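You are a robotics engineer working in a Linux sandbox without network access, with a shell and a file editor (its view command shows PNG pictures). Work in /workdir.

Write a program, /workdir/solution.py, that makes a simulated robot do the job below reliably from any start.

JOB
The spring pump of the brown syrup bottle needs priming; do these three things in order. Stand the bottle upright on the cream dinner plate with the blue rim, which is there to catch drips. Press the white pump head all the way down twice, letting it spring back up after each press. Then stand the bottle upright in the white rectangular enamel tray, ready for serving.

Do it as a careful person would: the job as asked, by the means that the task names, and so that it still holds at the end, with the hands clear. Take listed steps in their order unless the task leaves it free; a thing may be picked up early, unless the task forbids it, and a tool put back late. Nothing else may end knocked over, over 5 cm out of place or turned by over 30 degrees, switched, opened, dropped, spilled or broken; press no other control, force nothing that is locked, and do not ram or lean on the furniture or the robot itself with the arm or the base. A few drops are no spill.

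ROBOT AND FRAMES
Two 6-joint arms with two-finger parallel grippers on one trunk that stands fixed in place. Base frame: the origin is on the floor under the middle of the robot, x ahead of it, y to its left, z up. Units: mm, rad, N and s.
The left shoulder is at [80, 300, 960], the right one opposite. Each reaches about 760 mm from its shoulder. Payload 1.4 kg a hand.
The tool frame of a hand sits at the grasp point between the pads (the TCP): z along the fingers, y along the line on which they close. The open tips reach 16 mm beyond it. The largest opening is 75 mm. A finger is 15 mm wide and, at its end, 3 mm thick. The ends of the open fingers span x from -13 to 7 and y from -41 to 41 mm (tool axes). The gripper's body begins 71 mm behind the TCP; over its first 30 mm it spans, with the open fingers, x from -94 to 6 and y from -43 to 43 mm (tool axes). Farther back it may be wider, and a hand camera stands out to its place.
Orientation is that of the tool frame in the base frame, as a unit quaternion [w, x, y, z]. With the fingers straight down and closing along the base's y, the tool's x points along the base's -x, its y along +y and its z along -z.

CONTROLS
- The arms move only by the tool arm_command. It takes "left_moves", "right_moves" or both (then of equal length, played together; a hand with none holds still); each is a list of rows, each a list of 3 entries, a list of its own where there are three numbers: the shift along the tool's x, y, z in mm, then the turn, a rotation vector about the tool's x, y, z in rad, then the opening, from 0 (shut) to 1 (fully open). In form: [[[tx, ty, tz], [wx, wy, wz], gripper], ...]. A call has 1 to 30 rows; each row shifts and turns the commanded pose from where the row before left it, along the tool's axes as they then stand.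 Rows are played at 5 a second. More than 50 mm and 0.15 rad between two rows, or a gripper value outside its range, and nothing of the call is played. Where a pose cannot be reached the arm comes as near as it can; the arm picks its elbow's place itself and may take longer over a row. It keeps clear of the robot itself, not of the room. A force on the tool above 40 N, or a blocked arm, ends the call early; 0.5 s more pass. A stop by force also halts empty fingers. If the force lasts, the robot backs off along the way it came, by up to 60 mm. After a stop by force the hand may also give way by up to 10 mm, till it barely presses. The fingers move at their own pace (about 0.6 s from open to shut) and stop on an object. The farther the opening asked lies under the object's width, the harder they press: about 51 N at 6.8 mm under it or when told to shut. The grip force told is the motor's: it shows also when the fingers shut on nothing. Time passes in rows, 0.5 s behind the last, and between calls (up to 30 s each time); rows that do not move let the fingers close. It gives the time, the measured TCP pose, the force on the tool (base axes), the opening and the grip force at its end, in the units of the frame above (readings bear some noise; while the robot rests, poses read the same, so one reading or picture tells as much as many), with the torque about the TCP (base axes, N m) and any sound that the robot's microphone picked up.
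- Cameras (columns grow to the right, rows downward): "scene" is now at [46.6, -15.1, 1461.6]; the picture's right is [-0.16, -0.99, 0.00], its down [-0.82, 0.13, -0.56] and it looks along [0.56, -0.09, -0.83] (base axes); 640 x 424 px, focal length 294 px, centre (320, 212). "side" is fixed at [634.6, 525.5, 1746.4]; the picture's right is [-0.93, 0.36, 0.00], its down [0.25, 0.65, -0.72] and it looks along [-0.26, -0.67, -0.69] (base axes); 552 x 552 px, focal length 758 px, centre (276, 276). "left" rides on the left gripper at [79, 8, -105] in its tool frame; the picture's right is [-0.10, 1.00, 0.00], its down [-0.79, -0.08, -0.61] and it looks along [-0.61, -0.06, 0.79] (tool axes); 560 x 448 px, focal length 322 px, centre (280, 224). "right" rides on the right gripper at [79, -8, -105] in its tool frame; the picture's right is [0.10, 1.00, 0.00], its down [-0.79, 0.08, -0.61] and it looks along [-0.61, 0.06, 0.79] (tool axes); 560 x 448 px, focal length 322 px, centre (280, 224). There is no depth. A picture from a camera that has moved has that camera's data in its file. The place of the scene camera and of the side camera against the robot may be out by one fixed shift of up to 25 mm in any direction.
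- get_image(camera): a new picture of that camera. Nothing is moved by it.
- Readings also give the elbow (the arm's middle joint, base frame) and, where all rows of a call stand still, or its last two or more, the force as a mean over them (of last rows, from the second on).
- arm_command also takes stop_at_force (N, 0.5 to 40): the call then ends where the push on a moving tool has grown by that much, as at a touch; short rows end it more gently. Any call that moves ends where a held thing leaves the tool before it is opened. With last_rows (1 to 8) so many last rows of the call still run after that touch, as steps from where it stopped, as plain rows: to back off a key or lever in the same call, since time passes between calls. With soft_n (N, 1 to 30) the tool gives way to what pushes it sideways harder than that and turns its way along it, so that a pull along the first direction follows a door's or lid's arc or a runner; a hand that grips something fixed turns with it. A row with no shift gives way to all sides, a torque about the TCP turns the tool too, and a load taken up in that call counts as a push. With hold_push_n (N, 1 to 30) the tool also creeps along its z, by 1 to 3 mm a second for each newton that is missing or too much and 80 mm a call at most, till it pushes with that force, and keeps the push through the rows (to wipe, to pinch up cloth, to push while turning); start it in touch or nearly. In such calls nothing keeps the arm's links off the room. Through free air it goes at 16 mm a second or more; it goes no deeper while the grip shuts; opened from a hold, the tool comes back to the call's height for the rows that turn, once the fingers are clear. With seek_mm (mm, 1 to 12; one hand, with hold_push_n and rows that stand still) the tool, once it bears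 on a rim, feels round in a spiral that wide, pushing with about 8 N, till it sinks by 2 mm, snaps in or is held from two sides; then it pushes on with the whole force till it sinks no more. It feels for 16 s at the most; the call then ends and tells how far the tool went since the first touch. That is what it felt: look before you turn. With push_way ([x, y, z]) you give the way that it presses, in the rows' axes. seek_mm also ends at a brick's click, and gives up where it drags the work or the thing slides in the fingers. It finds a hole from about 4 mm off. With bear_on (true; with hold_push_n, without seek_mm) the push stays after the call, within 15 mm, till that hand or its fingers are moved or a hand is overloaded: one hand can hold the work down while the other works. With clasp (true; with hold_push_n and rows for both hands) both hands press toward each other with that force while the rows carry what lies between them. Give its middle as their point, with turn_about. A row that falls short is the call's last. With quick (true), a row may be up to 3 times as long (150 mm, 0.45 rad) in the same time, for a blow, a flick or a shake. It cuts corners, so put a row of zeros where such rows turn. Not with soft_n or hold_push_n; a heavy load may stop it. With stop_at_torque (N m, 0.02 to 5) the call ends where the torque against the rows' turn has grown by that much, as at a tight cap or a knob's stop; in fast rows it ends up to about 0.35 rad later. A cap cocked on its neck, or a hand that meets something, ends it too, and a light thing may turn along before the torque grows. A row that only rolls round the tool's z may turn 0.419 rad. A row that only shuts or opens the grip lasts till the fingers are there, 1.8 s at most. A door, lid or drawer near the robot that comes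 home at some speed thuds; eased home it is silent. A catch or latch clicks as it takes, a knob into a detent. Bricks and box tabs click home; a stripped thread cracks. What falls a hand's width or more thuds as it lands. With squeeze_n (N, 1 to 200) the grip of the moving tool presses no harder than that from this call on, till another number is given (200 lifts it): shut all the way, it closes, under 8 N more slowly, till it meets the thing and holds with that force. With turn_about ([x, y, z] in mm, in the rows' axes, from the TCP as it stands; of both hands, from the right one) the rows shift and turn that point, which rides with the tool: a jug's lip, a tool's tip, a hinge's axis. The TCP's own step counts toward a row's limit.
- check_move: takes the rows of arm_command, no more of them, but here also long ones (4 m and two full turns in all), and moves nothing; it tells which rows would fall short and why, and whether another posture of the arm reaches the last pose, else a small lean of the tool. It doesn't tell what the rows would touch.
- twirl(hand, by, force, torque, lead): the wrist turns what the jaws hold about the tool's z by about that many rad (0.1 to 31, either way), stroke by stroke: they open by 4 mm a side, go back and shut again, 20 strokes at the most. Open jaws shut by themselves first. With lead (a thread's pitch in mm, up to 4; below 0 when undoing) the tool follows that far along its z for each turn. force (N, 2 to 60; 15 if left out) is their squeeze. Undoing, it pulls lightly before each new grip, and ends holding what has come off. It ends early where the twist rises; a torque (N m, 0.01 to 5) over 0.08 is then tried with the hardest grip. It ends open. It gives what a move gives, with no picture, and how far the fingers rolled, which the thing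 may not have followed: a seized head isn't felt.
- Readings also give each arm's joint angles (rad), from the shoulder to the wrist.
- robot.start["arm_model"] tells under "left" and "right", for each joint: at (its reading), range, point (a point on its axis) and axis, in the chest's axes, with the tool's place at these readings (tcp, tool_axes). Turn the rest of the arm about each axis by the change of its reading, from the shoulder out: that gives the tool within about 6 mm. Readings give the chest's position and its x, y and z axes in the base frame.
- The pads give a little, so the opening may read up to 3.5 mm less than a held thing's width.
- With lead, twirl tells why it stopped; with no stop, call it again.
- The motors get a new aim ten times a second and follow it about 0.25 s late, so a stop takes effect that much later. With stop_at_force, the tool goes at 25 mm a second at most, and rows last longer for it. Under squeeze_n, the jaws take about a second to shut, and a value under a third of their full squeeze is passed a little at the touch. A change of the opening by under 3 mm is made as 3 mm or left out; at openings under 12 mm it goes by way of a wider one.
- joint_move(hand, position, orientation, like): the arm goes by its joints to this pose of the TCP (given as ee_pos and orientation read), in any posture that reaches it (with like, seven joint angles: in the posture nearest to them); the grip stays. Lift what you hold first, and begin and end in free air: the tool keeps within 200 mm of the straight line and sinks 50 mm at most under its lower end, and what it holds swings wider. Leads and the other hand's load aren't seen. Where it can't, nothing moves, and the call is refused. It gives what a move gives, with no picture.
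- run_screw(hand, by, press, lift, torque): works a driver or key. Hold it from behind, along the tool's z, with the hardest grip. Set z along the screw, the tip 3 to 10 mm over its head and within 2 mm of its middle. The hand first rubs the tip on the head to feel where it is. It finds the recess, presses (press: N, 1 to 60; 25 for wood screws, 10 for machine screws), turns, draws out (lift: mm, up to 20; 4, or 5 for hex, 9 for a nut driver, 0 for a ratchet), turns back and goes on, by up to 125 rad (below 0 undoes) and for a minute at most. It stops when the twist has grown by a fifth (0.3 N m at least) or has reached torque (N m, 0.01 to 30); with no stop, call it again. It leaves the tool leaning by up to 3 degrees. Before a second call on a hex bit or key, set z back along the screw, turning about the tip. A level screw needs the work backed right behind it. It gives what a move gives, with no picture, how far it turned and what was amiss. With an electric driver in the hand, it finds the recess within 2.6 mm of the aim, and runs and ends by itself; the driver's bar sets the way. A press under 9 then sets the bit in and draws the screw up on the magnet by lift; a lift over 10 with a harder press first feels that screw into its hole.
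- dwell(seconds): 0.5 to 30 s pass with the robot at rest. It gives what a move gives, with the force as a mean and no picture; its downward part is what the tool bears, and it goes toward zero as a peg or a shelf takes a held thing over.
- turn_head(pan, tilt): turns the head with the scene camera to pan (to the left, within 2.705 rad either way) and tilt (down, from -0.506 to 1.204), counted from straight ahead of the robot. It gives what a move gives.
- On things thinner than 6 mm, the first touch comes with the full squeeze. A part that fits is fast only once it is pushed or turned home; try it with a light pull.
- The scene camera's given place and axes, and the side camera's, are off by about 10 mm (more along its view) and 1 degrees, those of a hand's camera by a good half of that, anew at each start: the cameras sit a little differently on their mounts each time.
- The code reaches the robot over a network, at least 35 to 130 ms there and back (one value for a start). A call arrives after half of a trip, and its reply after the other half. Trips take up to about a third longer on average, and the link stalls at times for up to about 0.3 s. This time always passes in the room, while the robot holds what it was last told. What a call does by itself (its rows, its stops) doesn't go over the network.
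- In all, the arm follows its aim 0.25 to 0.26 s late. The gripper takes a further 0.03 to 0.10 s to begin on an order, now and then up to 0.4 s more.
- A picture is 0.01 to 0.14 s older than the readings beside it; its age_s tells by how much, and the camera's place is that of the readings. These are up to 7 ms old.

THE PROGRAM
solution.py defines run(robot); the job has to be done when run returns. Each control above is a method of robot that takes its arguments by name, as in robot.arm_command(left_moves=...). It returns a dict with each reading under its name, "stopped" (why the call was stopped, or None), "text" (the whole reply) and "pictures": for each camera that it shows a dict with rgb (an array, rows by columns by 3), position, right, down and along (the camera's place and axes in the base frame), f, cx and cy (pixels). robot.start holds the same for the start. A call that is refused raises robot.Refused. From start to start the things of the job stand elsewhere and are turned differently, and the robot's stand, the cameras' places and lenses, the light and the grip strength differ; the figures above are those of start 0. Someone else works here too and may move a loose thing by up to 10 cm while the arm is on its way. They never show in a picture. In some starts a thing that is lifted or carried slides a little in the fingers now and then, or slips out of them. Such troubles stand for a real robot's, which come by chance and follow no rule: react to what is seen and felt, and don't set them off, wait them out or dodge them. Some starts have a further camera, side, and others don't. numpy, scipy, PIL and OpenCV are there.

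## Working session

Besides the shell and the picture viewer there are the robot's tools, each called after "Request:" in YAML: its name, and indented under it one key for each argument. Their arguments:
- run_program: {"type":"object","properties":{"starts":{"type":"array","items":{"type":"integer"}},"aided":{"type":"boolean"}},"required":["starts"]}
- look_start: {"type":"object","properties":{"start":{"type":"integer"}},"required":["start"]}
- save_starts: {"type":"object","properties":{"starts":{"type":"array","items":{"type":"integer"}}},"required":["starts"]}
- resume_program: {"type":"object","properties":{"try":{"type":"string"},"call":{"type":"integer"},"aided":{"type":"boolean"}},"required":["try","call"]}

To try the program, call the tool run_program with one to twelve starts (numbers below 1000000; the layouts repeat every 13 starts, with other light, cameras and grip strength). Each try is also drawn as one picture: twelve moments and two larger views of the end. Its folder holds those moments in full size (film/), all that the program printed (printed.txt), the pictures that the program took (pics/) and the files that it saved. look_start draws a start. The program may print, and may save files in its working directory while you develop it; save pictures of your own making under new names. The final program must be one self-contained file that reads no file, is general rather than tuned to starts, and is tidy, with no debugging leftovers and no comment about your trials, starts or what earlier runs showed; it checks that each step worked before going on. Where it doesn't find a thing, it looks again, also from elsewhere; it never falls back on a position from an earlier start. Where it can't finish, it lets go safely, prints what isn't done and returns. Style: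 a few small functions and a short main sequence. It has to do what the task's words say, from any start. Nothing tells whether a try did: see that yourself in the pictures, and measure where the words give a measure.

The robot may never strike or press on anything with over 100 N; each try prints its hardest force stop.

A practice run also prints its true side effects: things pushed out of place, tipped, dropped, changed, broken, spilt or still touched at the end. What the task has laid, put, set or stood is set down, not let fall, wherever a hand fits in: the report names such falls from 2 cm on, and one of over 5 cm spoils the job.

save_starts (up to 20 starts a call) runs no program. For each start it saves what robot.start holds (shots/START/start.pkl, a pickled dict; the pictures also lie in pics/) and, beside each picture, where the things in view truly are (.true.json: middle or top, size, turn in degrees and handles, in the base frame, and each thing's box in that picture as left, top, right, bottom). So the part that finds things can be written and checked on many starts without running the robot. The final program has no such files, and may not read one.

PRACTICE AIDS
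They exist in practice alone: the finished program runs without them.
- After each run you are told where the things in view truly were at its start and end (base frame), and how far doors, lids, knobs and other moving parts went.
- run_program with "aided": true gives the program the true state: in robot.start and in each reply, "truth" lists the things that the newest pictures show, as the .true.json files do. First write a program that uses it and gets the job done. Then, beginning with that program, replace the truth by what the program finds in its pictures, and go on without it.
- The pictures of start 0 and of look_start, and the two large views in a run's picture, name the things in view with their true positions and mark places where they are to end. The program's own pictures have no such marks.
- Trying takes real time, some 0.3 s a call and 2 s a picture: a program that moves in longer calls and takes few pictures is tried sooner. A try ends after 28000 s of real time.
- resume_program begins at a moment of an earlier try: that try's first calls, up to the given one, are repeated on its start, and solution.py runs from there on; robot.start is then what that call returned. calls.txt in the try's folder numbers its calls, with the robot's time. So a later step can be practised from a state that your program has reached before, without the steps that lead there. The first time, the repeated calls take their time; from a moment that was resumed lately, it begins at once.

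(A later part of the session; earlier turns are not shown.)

View /workdir/pics/m0.png

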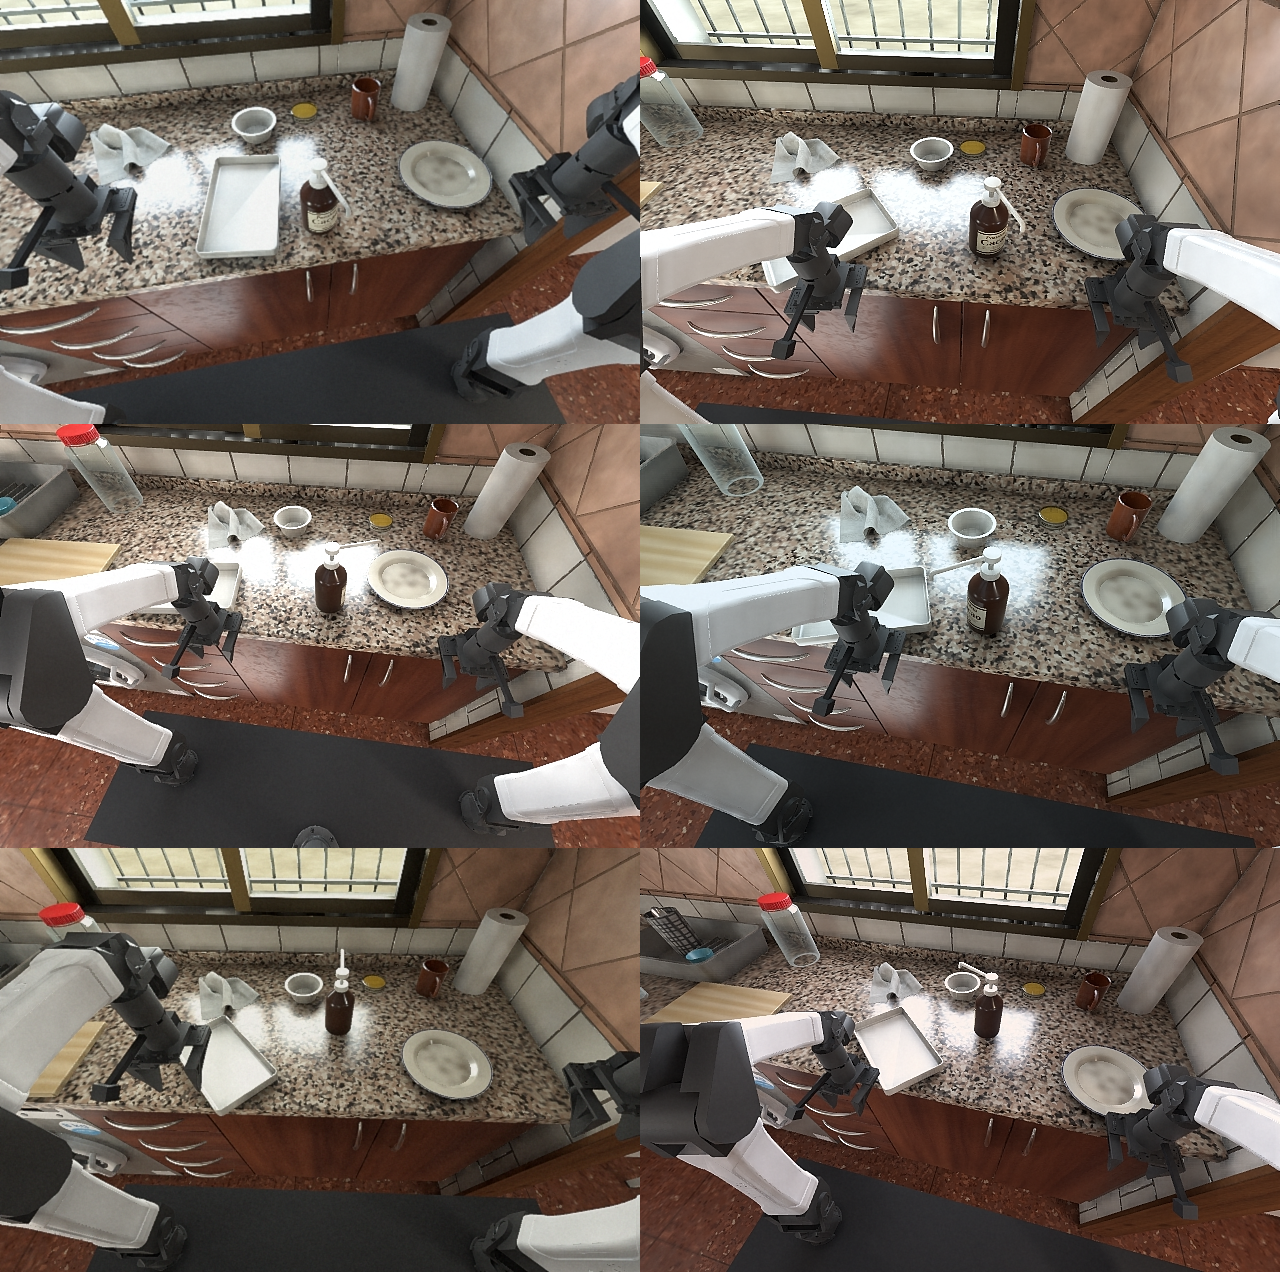

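View /workdir/pics/m1.png

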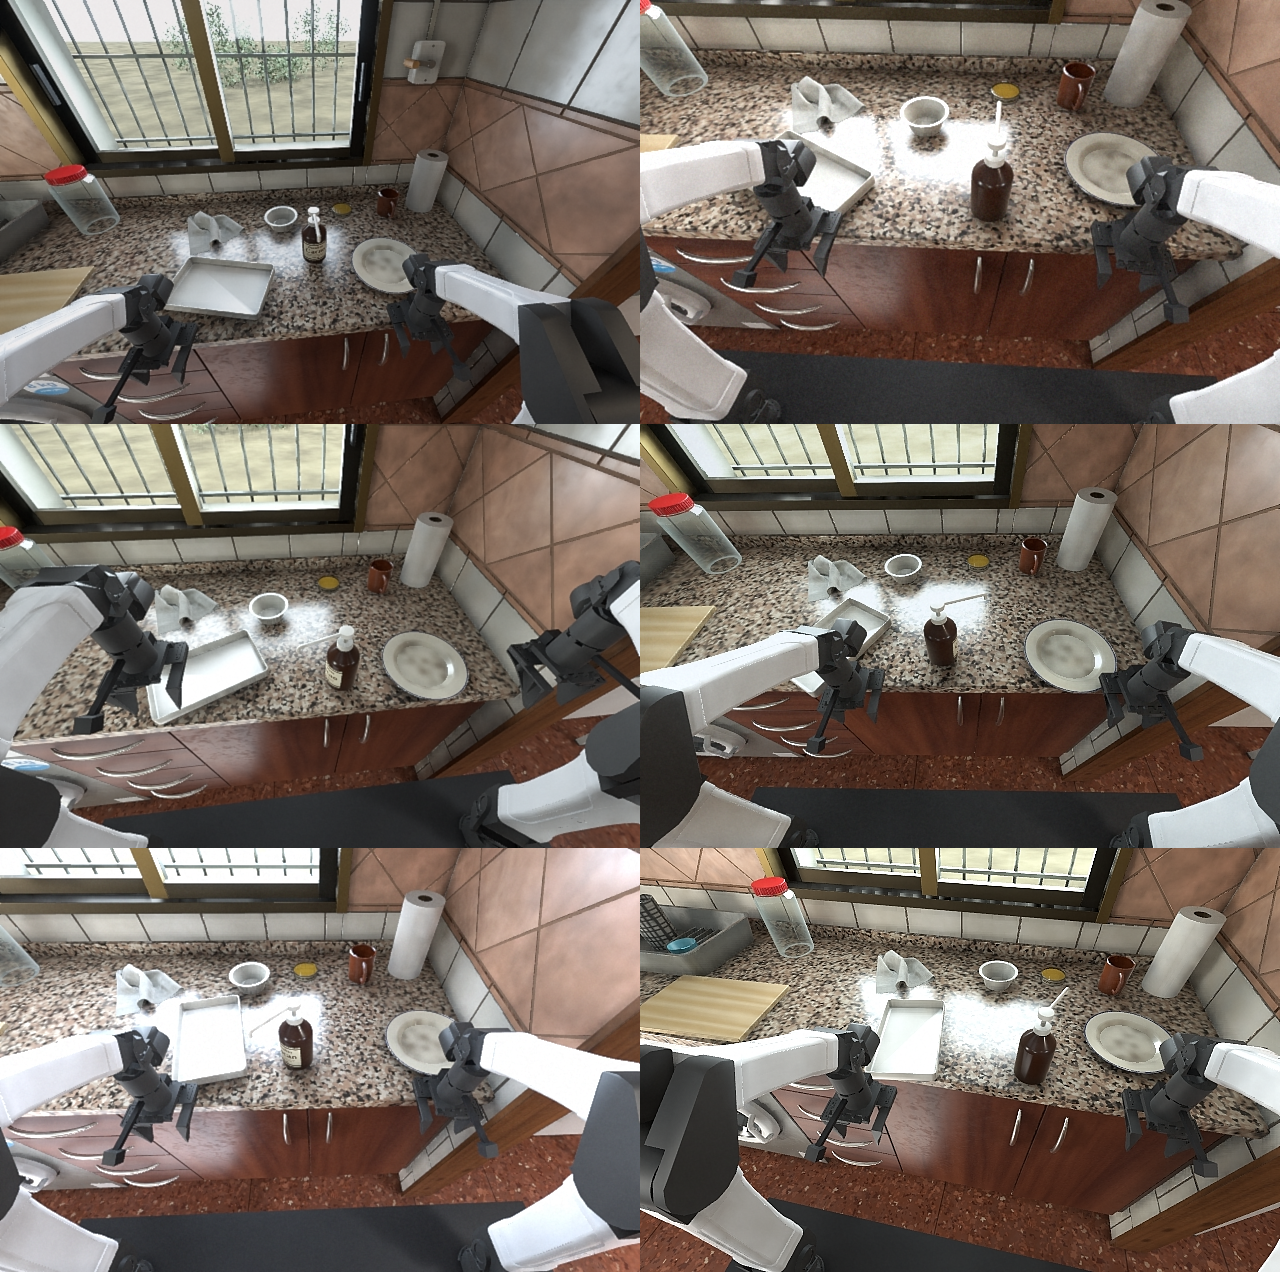

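View /workdir/pics/m2.png

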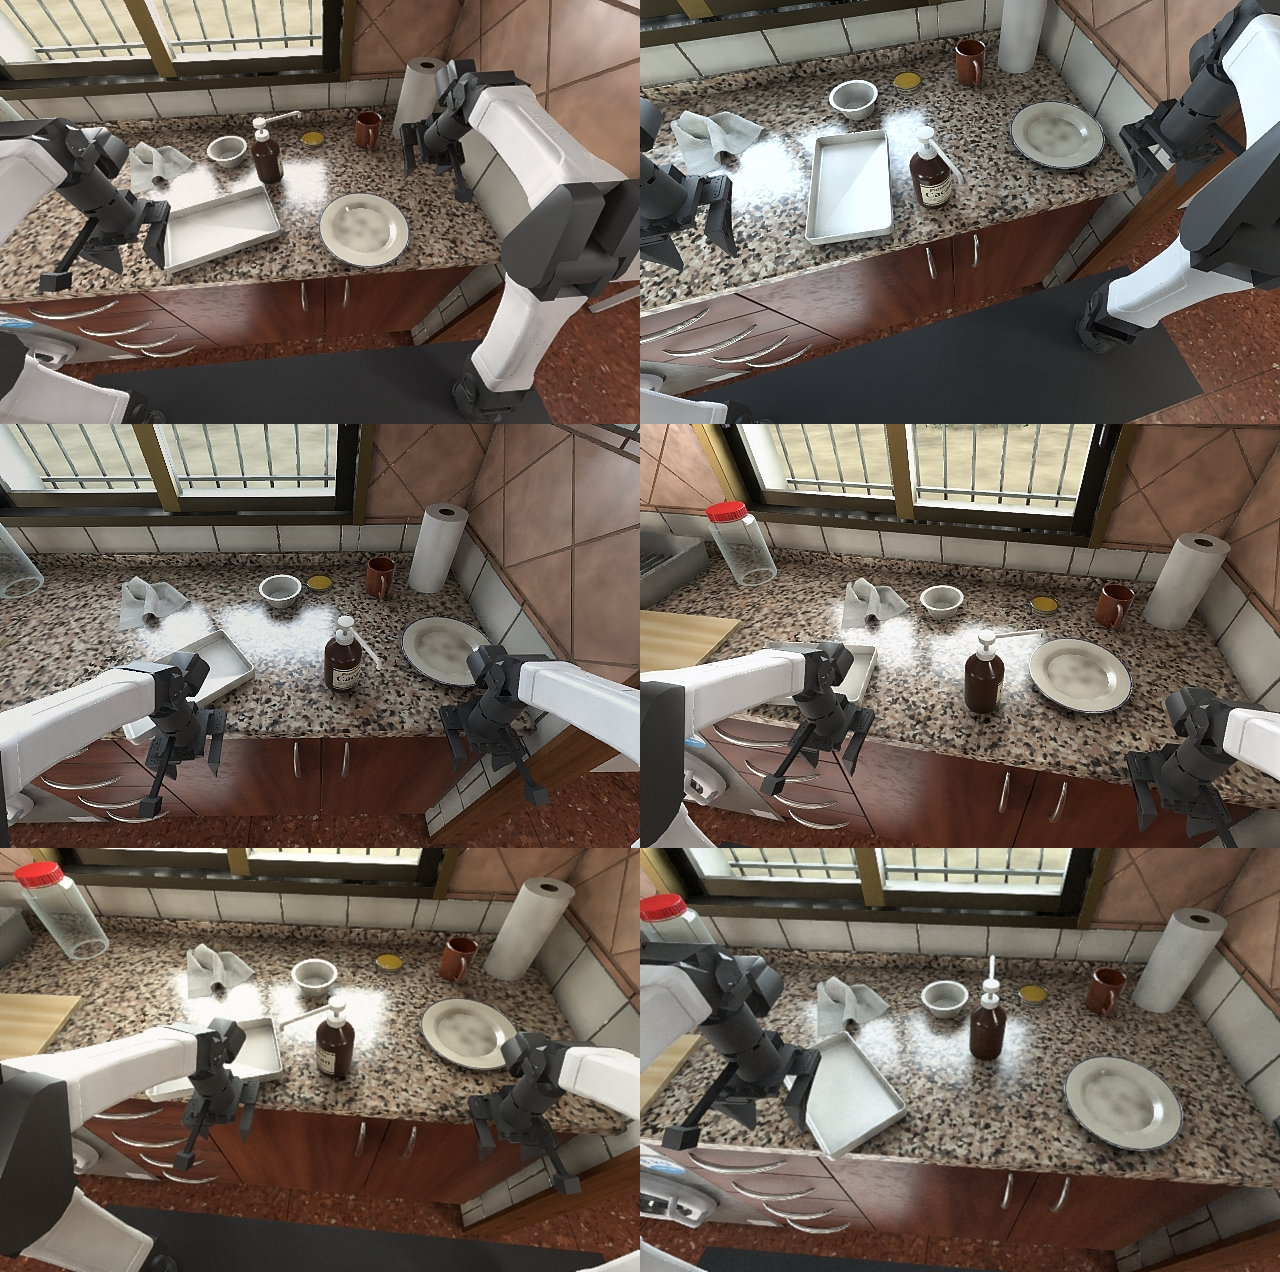

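```bash
cd /workdir; python3 - <<'E'
import json
from PIL import Image
W=Image.new('RGB',(1500,1200))
k=0
for i in range(13):
    for c in ['side','left','right']:
        T={t['name']:t for t in json.load(open(f'shots/{i}/pics/000_{c}.true.json'))['things']}
        if 'cocoa syrup bottle' in T and 'syrup pump' in T and c=='side':
            b=T['cocoa syrup bottle']['box'];p=T['syrup pump']['box']
            cx=(b[0]+b[2])/2; cy=(b[3]+p[1])/2
            im=Image.open(f'shots/{i}/pics/000_{c}.png').crop((cx-94,cy-100,cx+94,cy+100)).resize((375,400),Image.LANCZOS)
            if k<12: W.paste(im,((k%4)*375,(k//4)*400))
            k+=1
W.save('pics/b.png')
W=Image.new('RGB',(552*3,552*2))
for j,i in enumerate([1,2,3,4,5,6]):
    W.paste(Image.open(f'shots/{i}/pics/000_side.png'),((j%3)*552,(j//3)*552))
W.save('pics/s.png')
E
for i in 1 2 3 4 5 6; do cat shots/$i/pics/000_side.json; echo; done
```

```text
{"position": [15.6, 819.1, 2043.1], "right": [-0.8845, -0.4665, 0.0], "down": [-0.355, 0.673, -0.6489], "along": [0.3027, -0.574, -0.7608], "f": 696.3, "cx": 276.0, "cy": 276.0, "age_s": 0.028}
{"position": [-15.4, 546.1, 1805.5], "right": [-0.6566, -0.7542, 0.0], "down": [-0.5856, 0.5098, -0.6303], "along": [0.4754, -0.4138, -0.7764], "f": 594.9, "cx": 276.0, "cy": 276.0, "age_s": 0.099}
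{"position": [102.6, 580.2, 1778.0], "right": [-0.8506, -0.5258, 0.0], "down": [-0.409, 0.6617, -0.6284], "along": [0.3304, -0.5346, -0.7779], "f": 522.7, "cx": 276.0, "cy": 276.0, "age_s": 0.122}
{"position": [509.0, 657.5, 1747.8], "right": [-0.9959, 0.091, 0.0], "down": [0.07, 0.7666, -0.6383], "along": [-0.0581, -0.6357, -0.7698], "f": 524.1, "cx": 276.0, "cy": 276.0, "age_s": 0.108}
{"position": [-70.2, 531.2, 2136.8], "right": [-0.7271, -0.6866, 0.0], "down": [-0.585, 0.6196, -0.5233], "along": [0.3593, -0.3805, -0.8521], "f": 756.4, "cx": 276.0, "cy": 276.0, "age_s": 0.105}
{"position": [662.0, 723.8, 1551.1], "right": [-0.9483, 0.3174, 0.0], "down": [0.1864, 0.5569, -0.8094], "along": [-0.2569, -0.7675, -0.5873], "f": 632.6, "cx": 276.0, "cy": 276.0, "age_s": 0.029}
```

View /workdir/pics/b.png

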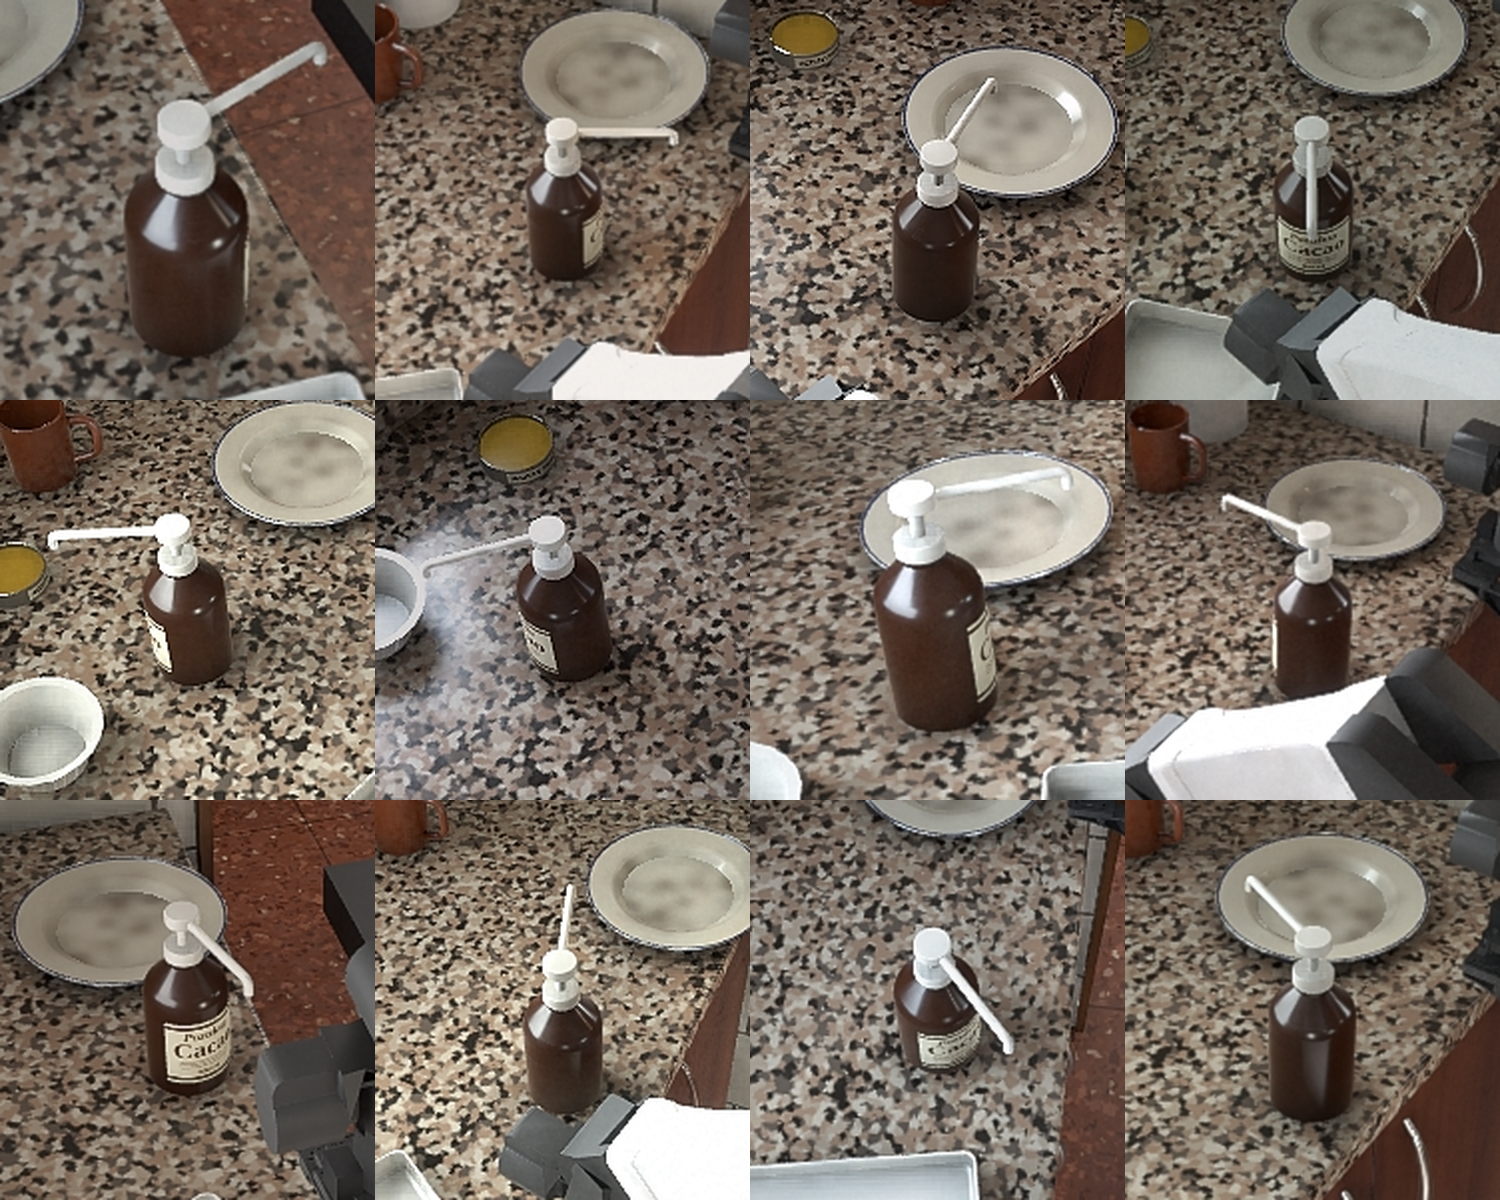

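View /workdir/pics/s.png

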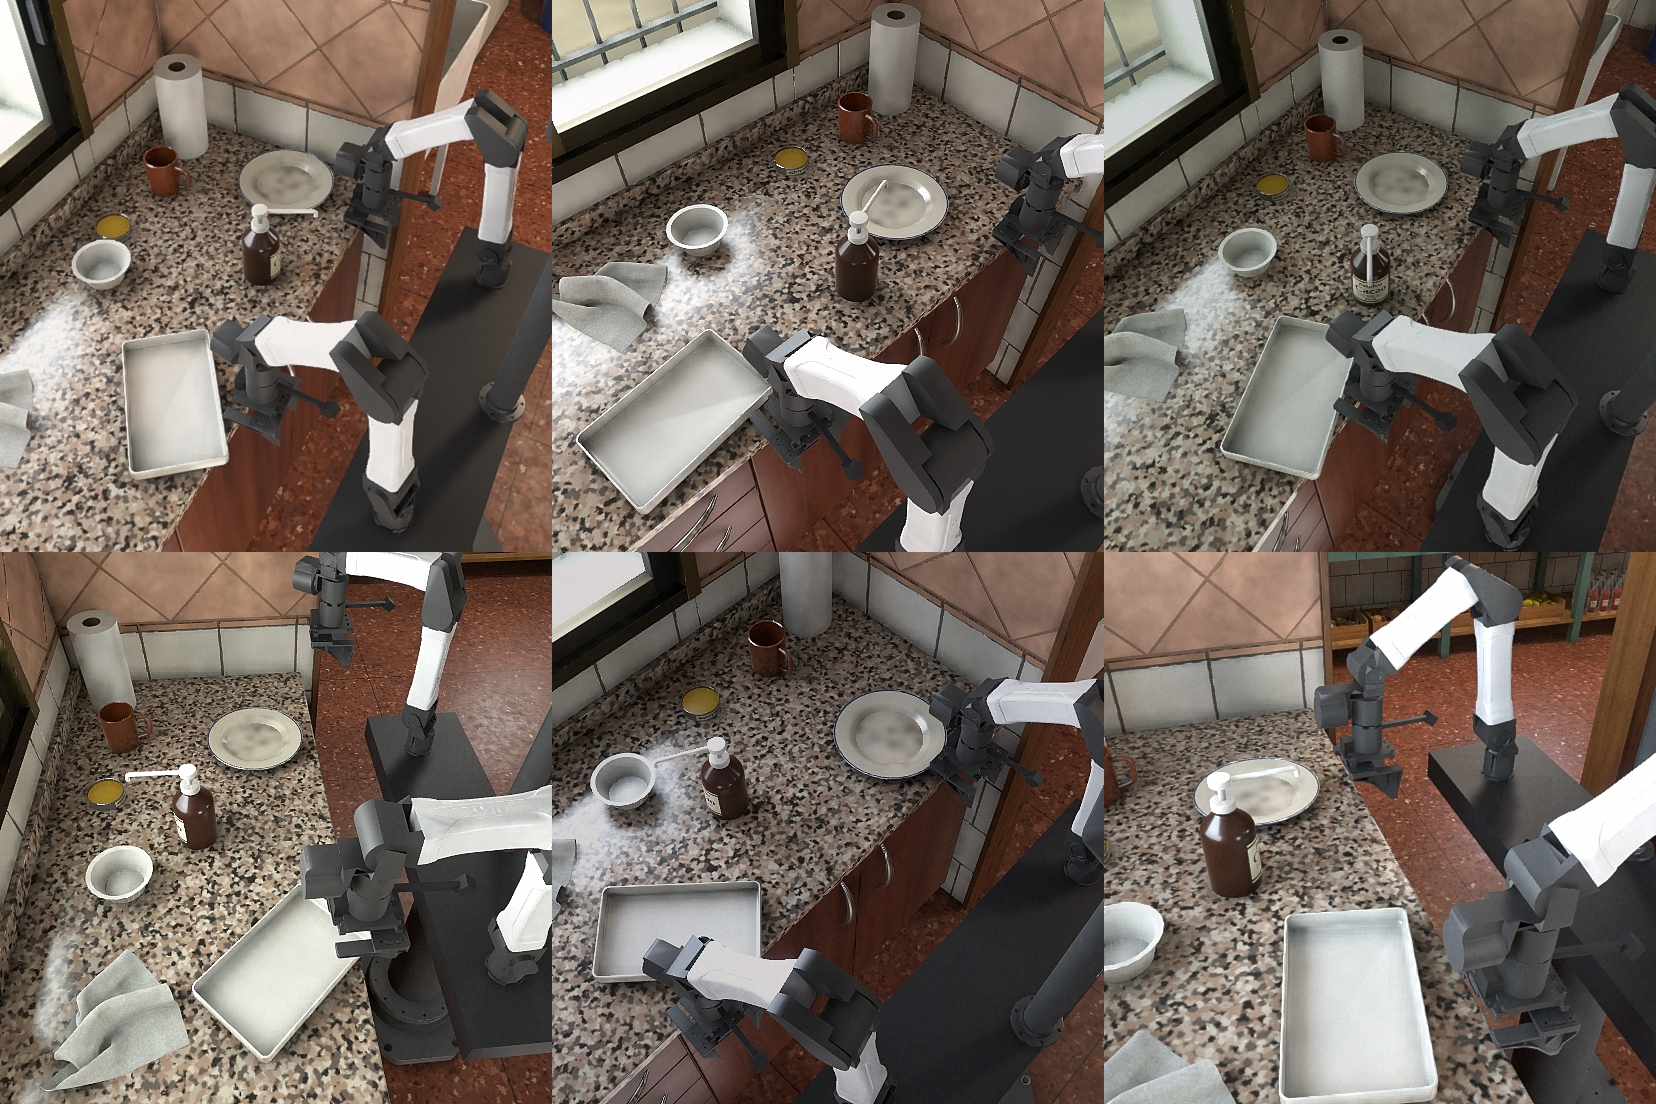

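```bash
cd /workdir
cat > util.py <<'E'
import pickle,json,glob,numpy as np,cv2
from PIL import Image
def start(i): return pickle.load(open(f'/workdir/shots/{i}/start.pkl','rb'))
def truth(i):
    T={}
    for f in glob.glob(f'/workdir/shots/{i}/pics/*.true.json'):
        for t in json.load(open(f))['things']: T[t['name']]=t
    return T
def loadpic(path):
    p=json.load(open(path.replace('.png','.json')))
    for k in ('position','right','down','along'): p[k]=np.array(p[k],float)
    p['rgb']=np.array(Image.open(path).convert('RGB'))
    return p
def proj(p,P):
    d=np.asarray(P,float)-p['position']
    z=d@p['along']
    return np.stack([p['cx']+p['f']*(d@p['right'])/z,p['cy']+p['f']*(d@p['down'])/z],-1)
def ray(p,u,v):
    return p['along']+p['right']*(u-p['cx'])/p['f']+p['down']*(v-p['cy'])/p['f']
def sheet(ims,cols,path):
    h=max(i.shape[0] for i in ims); w=max(i.shape[1] for i in ims)
    rows=(len(ims)+cols-1)//cols
    W=np.zeros((rows*h,cols*w,3),np.uint8)
    for k,i in enumerate(ims):
        if i.ndim==2: i=np.dstack([i]*3)
        W[(k//cols)*h:(k//cols)*h+i.shape[0],(k%cols)*w:(k%cols)*w+i.shape[1]]=i
    Image.fromarray(W).save(path)
E
python3 - <<'E'
from util import *
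from scipy.spatial.transform import Rotation as Rot
np.set_printoptions(precision=3,suppress=True)
for i in (0,1,5):
  s=start(i)
  for h in ('left','right'):
    m=s['arm_model'][h]
    pts=np.array(m['point']);ax=np.array(m['axis']);q=np.array(m['at'])
    tcp=np.array(m['tcp']);A=np.array(m['tool_axes']).T
    # go to zero config
    tgt=np.array([0,0,0,0,0,np.pi/2,0])
    for j in range(7):
        if j==2: continue
        R=Rot.from_rotvec(ax[j]*(tgt[j]-q[j])).as_matrix()
        pts[j+1:]=(pts[j+1:]-pts[j])@R.T+pts[j]; ax[j+1:]=ax[j+1:]@R.T
        tcp=R@(tcp-pts[j])+pts[j];A=R@A
    print(i,h,pts.round(1).tolist(),ax.round(2).tolist(),tcp,A.round(3).tolist())
    print(s[h+'_joint angles'],s[h+'_orientation'],s[h+'_ee_pos'])
E
```

```text
0 left [[60.0, 300.0, -40.9], [80.0, 300.0, 0.0], [80.0, 300.0, 0.0], [80.0, 299.9, 264.0], [20.0, 300.0, 509.0], [-19.6, 300.0, 583.0], [19.9, 299.9, 618.3]] [[0.0, 0.0, -1.0], [-0.0, 1.0, 0.0], [0.0, 0.0, 0.0], [-0.0, 1.0, -0.0], [-0.0, 1.0, -0.0], [-1.0, -0.0, 0.0], [-0.0, -0.0, -1.0]] [ 64.008 300.033 749.278] [[1.0, -0.0, 0.0], [0.0, 1.0, 0.0], [-0.0, 0.0, 1.0]]
[0.005, 0.08, 0.0, 1.524, 1.466, 1.576, -0.003] [0.035, 0.004, 0.999, 0.002] [321.1, 299.7, 1032.2]
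0 right [[60.0, -300.0, -40.9], [80.0, -300.0, -0.0], [80.0, -300.0, -0.0], [80.0, -299.9, 264.0], [20.1, -299.9, 509.0], [-19.4, -300.0, 583.0], [20.1, -300.0, 618.3]] [[0.0, 0.0, 1.0], [0.0, 1.0, 0.0], [0.0, 0.0, 0.0], [0.0, 1.0, -0.0], [0.0, 1.0, 0.0], [1.0, -0.0, -0.0], [0.0, -0.0, 1.0]] [  64.091 -300.036  749.289] [[1.0, 0.0, 0.0], [-0.0, 1.0, -0.0], [-0.0, 0.0, 1.0]]
[-0.632, 0.024, 0.0, 1.585, 1.527, 1.567, -0.627] [0.003, 0.002, 1.0, 0.0] [238.2, -461.4, 1034.0]
1 left [[60.0, 300.0, -40.9], [80.0, 300.0, 0.0], [80.0, 300.0, 0.0], [80.0, 300.0, 264.0], [20.0, 300.0, 509.0], [-19.5, 300.0, 583.0], [20.1, 300.0, 618.3]] [[0.0, 0.0, -1.0], [-0.0, 1.0, 0.0], [0.0, 0.0, 0.0], [-0.0, 1.0, 0.0], [-0.0, 1.0, 0.0], [-1.0, -0.0, -0.0], [-0.0, 0.0, -1.0]] [ 64.074 299.98  749.296] [[1.0, 0.0, 0.0], [0.0, 1.0, -0.0], [-0.0, 0.0, 1.0]]
[0.19, 0.138, 0.0, 2.072, 0.939, 1.564, 0.192] [-0.003, 0.0, 1.0, -0.003] [297.5, 244.5, 883.6]
1 right [[60.0, -300.0, -40.9], [80.0, -300.0, 0.0], [80.0, -300.0, 0.0], [80.0, -300.0, 264.0], [20.0, -300.0, 509.0], [-19.5, -300.0, 583.0], [20.0, -300.0, 618.3]] [[0.0, 0.0, 1.0], [-0.0, 1.0, 0.0], [0.0, 0.0, 0.0], [-0.0, 1.0, 0.0], [-0.0, 1.0, 0.0], [1.0, 0.0, -0.0], [0.0, -0.0, 1.0]] [  64.004 -299.972  749.358] [[1.0, -0.0, 0.0], [0.0, 1.0, -0.0], [0.0, 0.0, 1.0]]
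[0.003, 0.138, 0.0, 2.065, 0.932, 1.58, -0.003] [0.004, -0.004, 1.0, -0.004] [307.1, -300.6, 884.4]
5 left [[60.0, 300.0, -40.9], [80.0, 300.0, 0.0], [80.0, 300.0, 0.0], [80.0, 300.0, 264.0], [20.1, 300.0, 509.0], [-19.4, 300.0, 583.0], [20.0, 300.0, 618.2]] [[0.0, 0.0, -1.0], [-0.0, 1.0, 0.0], [0.0, 0.0, 0.0], [-0.0, 1.0, 0.0], [-0.0, 1.0, -0.0], [-1.0, -0.0, 0.0], [-0.0, 0.0, -1.0]] [ 64.073 299.964 749.253] [[1.0, -0.0, 0.0], [0.0, 1.0, -0.0], [-0.0, 0.0, 1.0]]
[-0.271, 0.127, 0.0, 2.077, 0.929, 1.58, -0.281] [0.003, 0.006, 1.0, 0.005] [293.7, 378.7, 884.8]
5 right [[60.0, -300.0, -40.9], [80.0, -300.0, 0.0], [80.0, -300.0, 0.0], [80.0, -300.0, 264.0], [20.1, -300.0, 509.1], [-19.4, -300.0, 583.1], [20.1, -299.9, 618.4]] [[0.0, 0.0, 1.0], [0.0, 1.0, 0.0], [0.0, 0.0, 0.0], [0.0, 1.0, 0.0], [0.0, 1.0, -0.0], [1.0, -0.0, 0.0], [-0.0, 0.0, 1.0]] [  64.12  -300.028  749.378] [[1.0, -0.0, -0.0], [-0.0, 1.0, 0.0], [0.0, -0.0, 1.0]]
[0.005, 0.14, 0.0, 2.065, 0.935, 1.559, -0.003] [0.002, -0.004, 1.0, 0.006] [306.0, -296.9, 884.4]
```

```bash
cd /workdir; cat > kin.py <<'E'
import numpy as np
from scipy.spatial.transform import Rotation as Rot
SIDE={'left':1.0,'right':-1.0}
def axes(az,pitch):
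    "fingers along azimuth az, pitch below level, closing level"
    return Rot.from_euler('ZY',[az,np.pi/2+pitch]).as_matrix()
def ik(hand,p,R):
    w=p-44*R[:,0]-166.3*R[:,2]-np.array([60,300*SIDE[hand],960])
    q1=np.arctan2(w[1],w[0])
    th,a,b=Rot.from_matrix(Rot.from_euler('z',-q1).as_matrix()@R).as_euler('YXZ')
    if th<-np.pi/2: th+=2*np.pi
    r=np.hypot(w[0],w[1])-20-74*np.sin(th); z=w[2]-74*np.cos(th)
    L1,L2=264,np.hypot(245,60);d=np.hypot(r,z)
    c=(d*d-L1*L1-L2*L2)/(2*L1*L2)
    if abs(c)>1: return None
    e=np.arccos(c)
    q2=np.arctan2(r,z)-np.arctan2(L2*np.sin(e),L1+L2*np.cos(e))
    q3=e+np.arctan2(60,245)
    return np.array([q1,q2,q3,th-q2-q3,a,b]),d
if __name__=='__main__':
    from util import *
    np.set_printoptions(precision=2,suppress=True,linewidth=200)
    s=start(0)
    for h in SIDE:
        q=s[h+'_orientation'];print(ik(h,np.array(s[h+'_ee_pos']),Rot.from_quat(q[1:]+q[:1]).as_matrix()),s[h+'_joint angles'])
    for pitch in (0,15,30,45):
      print('pitch',pitch)
      for off in (0,30,60,75):
        ok=[]
        for r in range(200,820,10):
            o=ik('right',np.array([60+r,-300,1047.]),axes(np.radians(off),np.radians(pitch)))
            if o is not None and o[1]<505 and -1.4<o[0][1] and o[0][2]<2.95 and abs(o[0][3])<1.45 and abs(o[0][4])<1.45 and abs(o[0][5])<1.95: ok.append(r)
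        print('  off',off,ok[:1],ok[-1:],len(ok))
    for i in range(13):
        T=truth(i);b=T['cocoa syrup bottle'];sp=b['yaw']-90
        row=f'{i:2d} spout {(sp+180)%360-180:5.0f}'
        for n in ('cocoa syrup bottle','dirty plate','enamel tray'):
            c=T[n]['centre']
            row+=' | '+n.split()[-1]
            for h in SIDE:
                dx,dy=c[0]-60,c[1]-300*SIDE[h]
                row+=f' {h[0]} {np.hypot(dx,dy):4.0f}'
                if 'bottle' in n: row+=f' ({(sp-np.degrees(np.arctan2(dy,dx))+180)%360-180:4.0f})'
        print(row)
E
python3 kin.py
```

```text
(array([-0.  ,  0.08,  1.52,  1.47, -0.  ,  0.  ]), np.float64(413.68435583390715)) [0.005, 0.08, 0.0, 1.524, 1.466, 1.576, -0.003]
(array([-0.63,  0.02,  1.58,  1.53, -0.  , -0.63]), np.float64(404.0356937479275)) [-0.632, 0.024, 0.0, 1.585, 1.527, 1.567, -0.627]
pitch 0
  off 0 [240] [740] 51
  off 30 [210] [710] 51
  off 60 [430] [640] 22
  off 75 [] [] 0
pitch 15
  off 0 [200] [700] 51
  off 30 [200] [670] 48
  off 60 [280] [580] 31
  off 75 [] [] 0
pitch 30
  off 0 [200] [640] 45
  off 30 [200] [620] 43
  off 60 [240] [520] 29
  off 75 [] [] 0
pitch 45
  off 0 [200] [570] 38
  off 30 [200] [550] 36
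  off 60 [220] [480] 27
  off 75 [] [] 0
 0 spout  -163 | bottle l  525 (-116) r  422 ( 166) | plate l  844 r  460 | tray l  485 r  584
 1 spout  -152 | bottle l  564 (-114) r  511 ( 178) | plate l  810 r  524 | tray l  436 r  752
 2 spout   -70 | bottle l  514 ( -39) r  554 (-107) | plate l  724 r  560 | tray l  455 r  855
 3 spout   123 | bottle l  498 ( 154) r  544 (  84) | plate l  791 r  540 | tray l  413 r  733
 4 spout    -1 | bottle l  637 (  30) r  614 ( -28) | plate l  733 r  413 | tray l  399 r  708
 5 spout    62 | bottle l  620 (  83) r  690 (  29) | plate l  722 r  459 | tray l  436 r  757
 6 spout  -178 | bottle l  680 (-145) r  617 ( 160) | plate l  778 r  501 | tray l  475 r  694
 7 spout    -4 | bottle l  536 (  37) r  473 ( -36) | plate l  826 r  523 | tray l  460 r  803
 8 spout   107 | bottle l  519 ( 154) r  416 (  75) | plate l  718 r  371 | tray l  400 r  694
 9 spout   -71 | bottle l  479 ( -40) r  544 (-112) | plate l  703 r  408 | tray l  445 r  787
10 spout   133 | bottle l  524 ( 165) r  548 (  97) | plate l  790 r  483 | tray l  514 r  754
11 spout   -25 | bottle l  592 (  11) r  544 ( -53) | plate l  864 r  629 | tray l  532 r  785
12 spout   -68 | bottle l  638 ( -49) r  717 (-101) | plate l  591 r  400 | tray l  423 r  656
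```

```bash
cd /workdir; cat > base.py <<'E'
import numpy as np
from scipy.spatial.transform import Rotation as Rot
np.set_printoptions(precision=1,suppress=True,linewidth=200)
SIDE={'left':1.0,'right':-1.0}
def axes(az,pitch):
    return Rot.from_euler('ZY',[az,np.pi/2+pitch]).as_matrix()
def pose(r,h):
    q=list(r[h+'_orientation'])
    return np.array(r[h+'_ee_pos'],float),Rot.from_quat(q[1:]+q[:1]).as_matrix()
def rows_between(p0,R0,p1,R1,g,step=40,turn=0.12,n=None):
    w=Rot.from_matrix(R0.T@R1).as_rotvec()
    n=n or int(max(1,np.ceil(np.linalg.norm(p1-p0)/step),np.ceil(np.linalg.norm(w)/turn)))
    out=[]
    for k in range(n):
        Rk=R0@Rot.from_rotvec(w*k/n).as_matrix()
        out.append([(Rk.T@(p1-p0)/n).tolist(),(w/n).tolist(),float(g)])
    return out
class Arm:
    def __init__(s,robot,h):
        s.robot,s.h=robot,h; s.r=robot.start; s.p,s.R=pose(s.r,h); s.g=1.0
    def go(s,p,R=None,g=None,step=40,n=None,**kw):
        R=s.R if R is None else R; p=np.array(p,float)
        if g is not None: s.g=g
        rows=rows_between(s.p,s.R,p,R,s.g,step,n=n)
        s.r=s.robot.arm_command(**{s.h+'_moves':rows},**kw)
        s.p,s.R=p,R
        s.show()
        return s.r
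    def show(s,tag=''):
        m,M=pose(s.r,s.h);h=s.h
        print(tag,h,'t',s.r['clock'],'cmd',s.p,'err',m-s.p,'rot',np.degrees(Rot.from_matrix(M@s.R.T).as_rotvec()),'F',s.r[h+'_force'],'w',s.r[h+'_grip_width'],s.r[h+'_grip_force'],s.r['stopped'],list(s.r.get('pictures',{})))
def things(r): return {t['name']:t for t in r['truth']}
E
cat base.py - > solution.py <<'E'
def run(robot):
    T=things(robot.start)
    A={h:Arm(robot,h) for h in SIDE}
    a=A['right']
    for k in range(3): r=a.go(a.p)
    print(r['text']); print({k:type(v) for k,v in r.items()})
    for h,a in A.items():
        a.go([a.p[0],a.p[1],1120],axes(0,np.radians(50)))
        a.go([330,330*SIDE[h],1300],axes(0,np.radians(15)))
    r=robot.turn_head(pan=0,tilt=0.85); print(r['text'],list(r['pictures']))
    r=robot.get_image(camera='scene'); print(r['text'])
    b=T['cocoa syrup bottle']; c=np.array(b['centre'][:2]+[1047.])
    h='left';a=A[h]
    az=np.arctan2(c[1]-300,c[0]-60)-0.3
    R=axes(az,np.radians(15))
    u=np.array([np.cos(az),np.sin(az),0])
    a.go(c-u*160+[0,0,60],R)
    for d in (130,80,40,15):
        a.go(c-u*d,R)
        for cam in (h,'side','scene'): robot.get_image(camera=cam)
    a.go(c-u*80,R)
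    for g in (0.5,0):
        a.go(a.p,g=g,n=3); robot.get_image(camera=h); robot.get_image(camera='side')
E
```

```text
(no output)
```

Request:
run_program:
  starts: [0]
  aided: true

```text
start 0: the program ran to its end; ended at 22 s after 33 calls; force stops 0; side effects: none; picture: runs/002_start0/film.png
truly, at the start (base frame, mm): cocoa syrup bottle middle [421.0, -81.0, 977.0], turned -73.0 degrees; dirty plate middle [505.0, -417.0, 912.0], turned 173.0 degrees; syrup pump middle [399.0, -88.0, 1080.0], slid to -0.0 (shut 0.0, open 16.0); enamel tray middle [496.0, 88.0, 915.0], turned -7.0 degrees
truly, at the end (base frame, mm): cocoa syrup bottle middle [427.0, -89.0, 977.0], turned -62.0 degrees; dirty plate middle [505.0, -417.0, 912.0], turned 173.0 degrees; syrup pump middle [406.0, -99.0, 1080.0], slid to -0.0 (shut 0.0, open 16.0); enamel tray middle [496.0, 88.0, 915.0], turned -7.0 degrees; white tub middle [750.0, 48.0, 925.0], turned -90.0 degrees; tin of board oil middle [810.0, -100.0, 911.0], turned -90.0 degrees
truly, parts that move: syrup pump slides from 0 (shut) to 16 (open) mm: -0 at the start, -0 to -0 on the way, -0 at the end
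hest axes': <class 'list'>, 'head pan, tilt': <class 'list'>, 'truth': <class 'list'>, 'pictures': <class 'dict'>}
 left t 4.0 cmd [ 321.1  299.7 1120. ] err [-0.5 -1.2  0.8] rot [-0.1  0.6 -0.1] F [0.4, 1.2, 0.5] w 75.0 0.1 None []
 left t 5.8 cmd [ 330.  330. 1300.] err [ 2.9  0.4 -6.6] rot [-0.5  1.5 -0.3] F [0.1, -2.4, -2.2] w 75.0 0.0 None []
 right t 7.6 cmd [ 238.2 -461.4 1120. ] err [ 31.2  31.9 -56. ] rot [ 7.2 15.4 10.8] F [2.0, 1.6, -1.3] w 75.0 0.1 stopped in row 6 (right hand): the arm was blocked (forearm on something outside); the commanded pose is now the measured one []
 right t 9.6 cmd [ 330. -330. 1300.] err [ 49.8  25.9 -67. ] rot [ 7.  15.3 10.4] F [-2.9, -0.8, -7.2] w 75.0 0.0 None []
clock: 10.7
left_ee_pos: [332.6, 330.9, 1293.3]
left_orientation: [0.598, 0.0, 0.801, -0.003]
left_force: [0.4, -1.0, -0.6]
left_wrist_torque: [0.03, -0.02, 0.01]
left_grip_width: 75.0
left_grip_force: 0.1
left_joint angles: [-0.248, -0.428, 0.0, 1.295, 1.0, 1.328, -0.068]
left_elbow: [-26.8, 278.1, 1200.0]
right_ee_pos: [379.8, -304.2, 1233.4]
right_orientation: [0.495, -0.036, 0.862, 0.103]
right_force: [-1.4, -0.8, -2.5]
right_wrist_torque: [-0.03, 0.02, 0.04]
right_grip_width: 75.0
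right_grip_force: 0.1
right_joint angles: [-0.202, -0.227, 0.0, 1.274, 1.08, 1.182, -0.066]
right_elbow: [22.0, -292.0, 1217.0]
chest position: [-0.2, 0.1, 960.0]
chest axes: [[1.0, 0.0, 0.0], [0.0, 1.0, 0.0], [0.0, 0.0, 1.0]]
head pan, tilt: [0.0, 0.85]
hardest press of base, trunk or arm so far: 39 N
stops so far: 1 []
taken
 left t 13.3 cmd [ 350.2   62.5 1107. ] err [-3.   1.1 -2.4] rot [-0.2  1.7  0.4] F [0.7, 1.5, 1.5] w 75.0 0.0 None []
 left t 14.5 cmd [ 363.5   35.6 1047. ] err [-4.8 -0.4 -0.9] rot [-0.5  0.9 -0.4] F [1.0, 0.1, 3.1] w 75.0 0.0 None []
 left t 15.6 cmd [ 385.6   -9.3 1047. ] err [-7.8  1.8 -6.2] rot [-0.2  1.5 -0.4] F [-4.5, 5.6, -1.0] w 75.0 0.0 None []
 left t 16.7 cmd [ 403.3  -45.1 1047. ] err [-8.6  1.3 -5.8] rot [-0.2  1.5 -0.7] F [-5.0, 4.4, -1.0] w 75.0 0.1 None []
 left t 17.6 cmd [ 414.4  -67.5 1047. ] err [-14.3  -2.7  -5.8] rot [-0.6  2.  -2.2] F [-6.4, 4.7, -2.3] w 75.0 0.1 None []
 left t 18.7 cmd [ 385.6   -9.3 1047. ] err [-3.5 -3.2 -8. ] rot [-0.   2.2 -0.1] F [3.8, -4.1, 1.0] w 75.0 0.1 None []
 left t 20.1 cmd [ 385.6   -9.3 1047. ] err [-4.1 -2.8 -9.5] rot [-0.   2.2 -0.1] F [3.4, -2.0, 0.8] w 38.1 0.1 None []
 left t 21.5 cmd [ 385.6   -9.3 1047. ] err [-3.9 -2.5 -9.6] rot [-0.   2.2 -0.1] F [1.0, -1.8, 0.3] w 0.0 38.9 None []
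```

```bash
cd /workdir; ls runs/002_start0 runs/002_start0/pics | tr '\n' ' '; head -5 runs/002_start0/printed.txt; head -12 runs/002_start0/calls.txt | cut -c1-200
```

```text
runs/002_start0: calls.txt film film.png pics printed.txt solution.py  runs/002_start0/pics: 000_left.json 000_left.png 000_right.json 000_right.png 000_scene.json 000_scene.png 000_side.json 000_side.png 010_scene.json 010_scene.png 013_left.json 013_left.png 014_side.json 014_side.png 015_scene.json 015_scene.png 017_left.json 017_left.png 018_side.json 018_side.png 019_scene.json 019_scene.png 021_left.json 021_left.png 022_side.json 022_side.png 023_scene.json 023_scene.png 025_left.json 025_left.png 026_side.json 026_side.png 027_scene.json 027_scene.png 030_left.json 030_left.png 031_side.json 031_side.png 033_left.json 033_left.png 034_side.json 034_side.png  right t 0.8 cmd [ 238.2 -461.4 1034. ] err [0.  0.1 0. ] rot [0. 0. 0.] F [0.1, -0.8, 0.5] w 75.0 0.2 None []
 right t 1.5 cmd [ 238.2 -461.4 1034. ] err [0.  0.1 0. ] rot [0. 0. 0.] F [0.9, 0.0, -0.3] w 75.0 0.2 None []
 right t 2.3 cmd [ 238.2 -461.4 1034. ] err [0.  0.1 0. ] rot [0. 0. 0.] F [-0.4, 0.1, 0.4] w 75.0 0.0 None []
clock: 2.3
left_ee_pos: [321.3, 299.4, 1032.2]
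1 0.8 s arm_command
2 1.5 s arm_command
3 2.3 s arm_command
4 4.0 s arm_command
5 5.8 s arm_command
6 7.6 s arm_command
7 9.6 s arm_command
8 10.7 s turn_head
9 10.8 s get_image
10 13.3 s arm_command
11 14.5 s arm_command
12 14.5 s get_image
```

View /workdir/runs/002_start0/film.png

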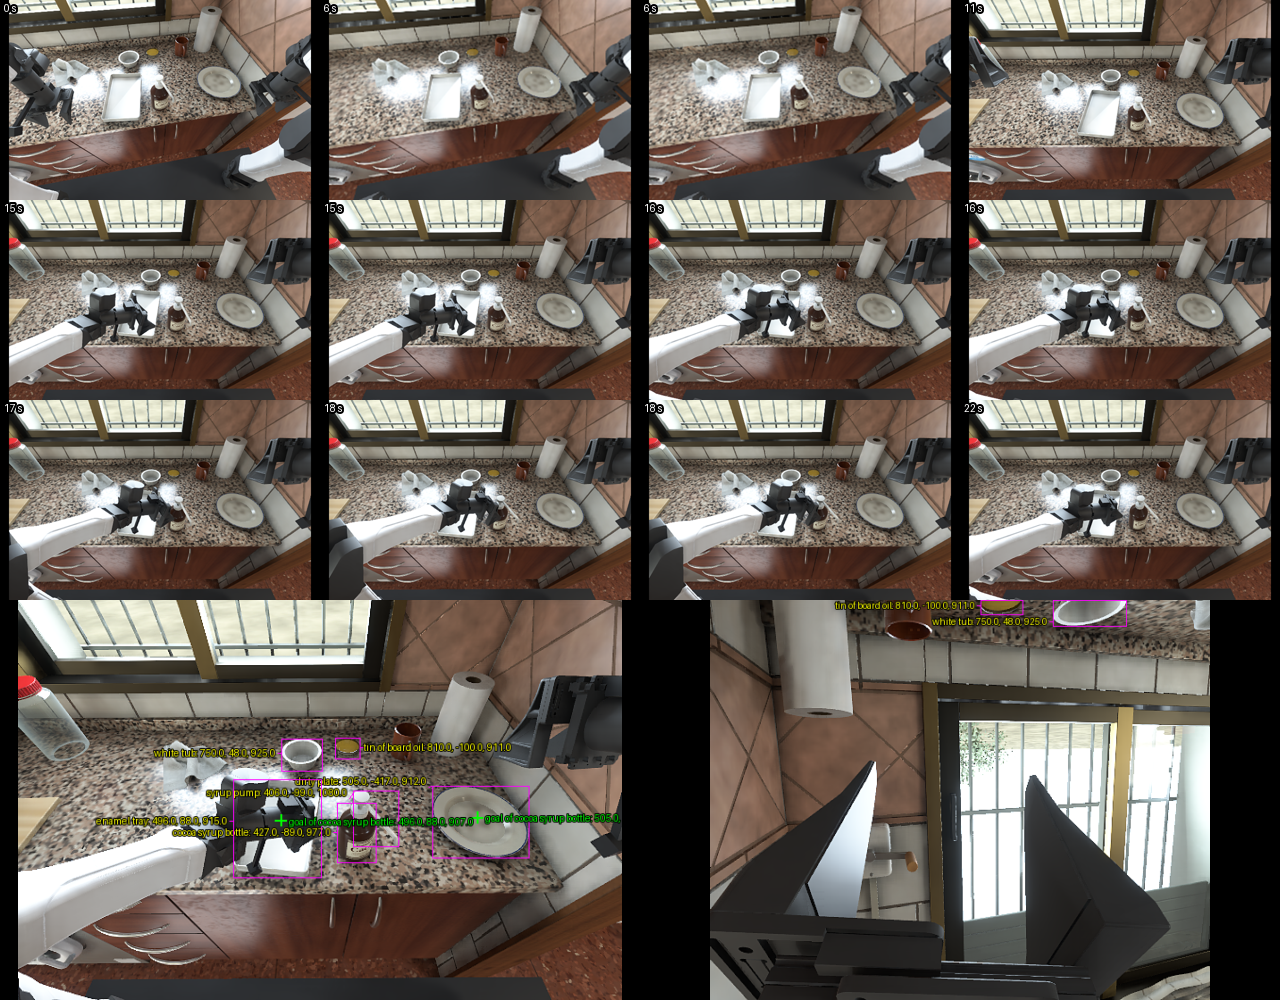

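```bash
cd /workdir; python3 - <<'E'
from util import *
d='runs/002_start0/pics/'
sheet([loadpic(d+f)['rgb'] for f in ['013_left.png','017_left.png','021_left.png','025_left.png','030_left.png','033_left.png']],3,'pics/a.png')
sheet([cv2.resize(loadpic(d+f)['rgb'][220:520,180:480],None,fx=2,fy=2,interpolation=cv2.INTER_CUBIC) for f in ['022_side.png','026_side.png','034_side.png']],3,'pics/b.png')
E
```

```text
(no output)
```

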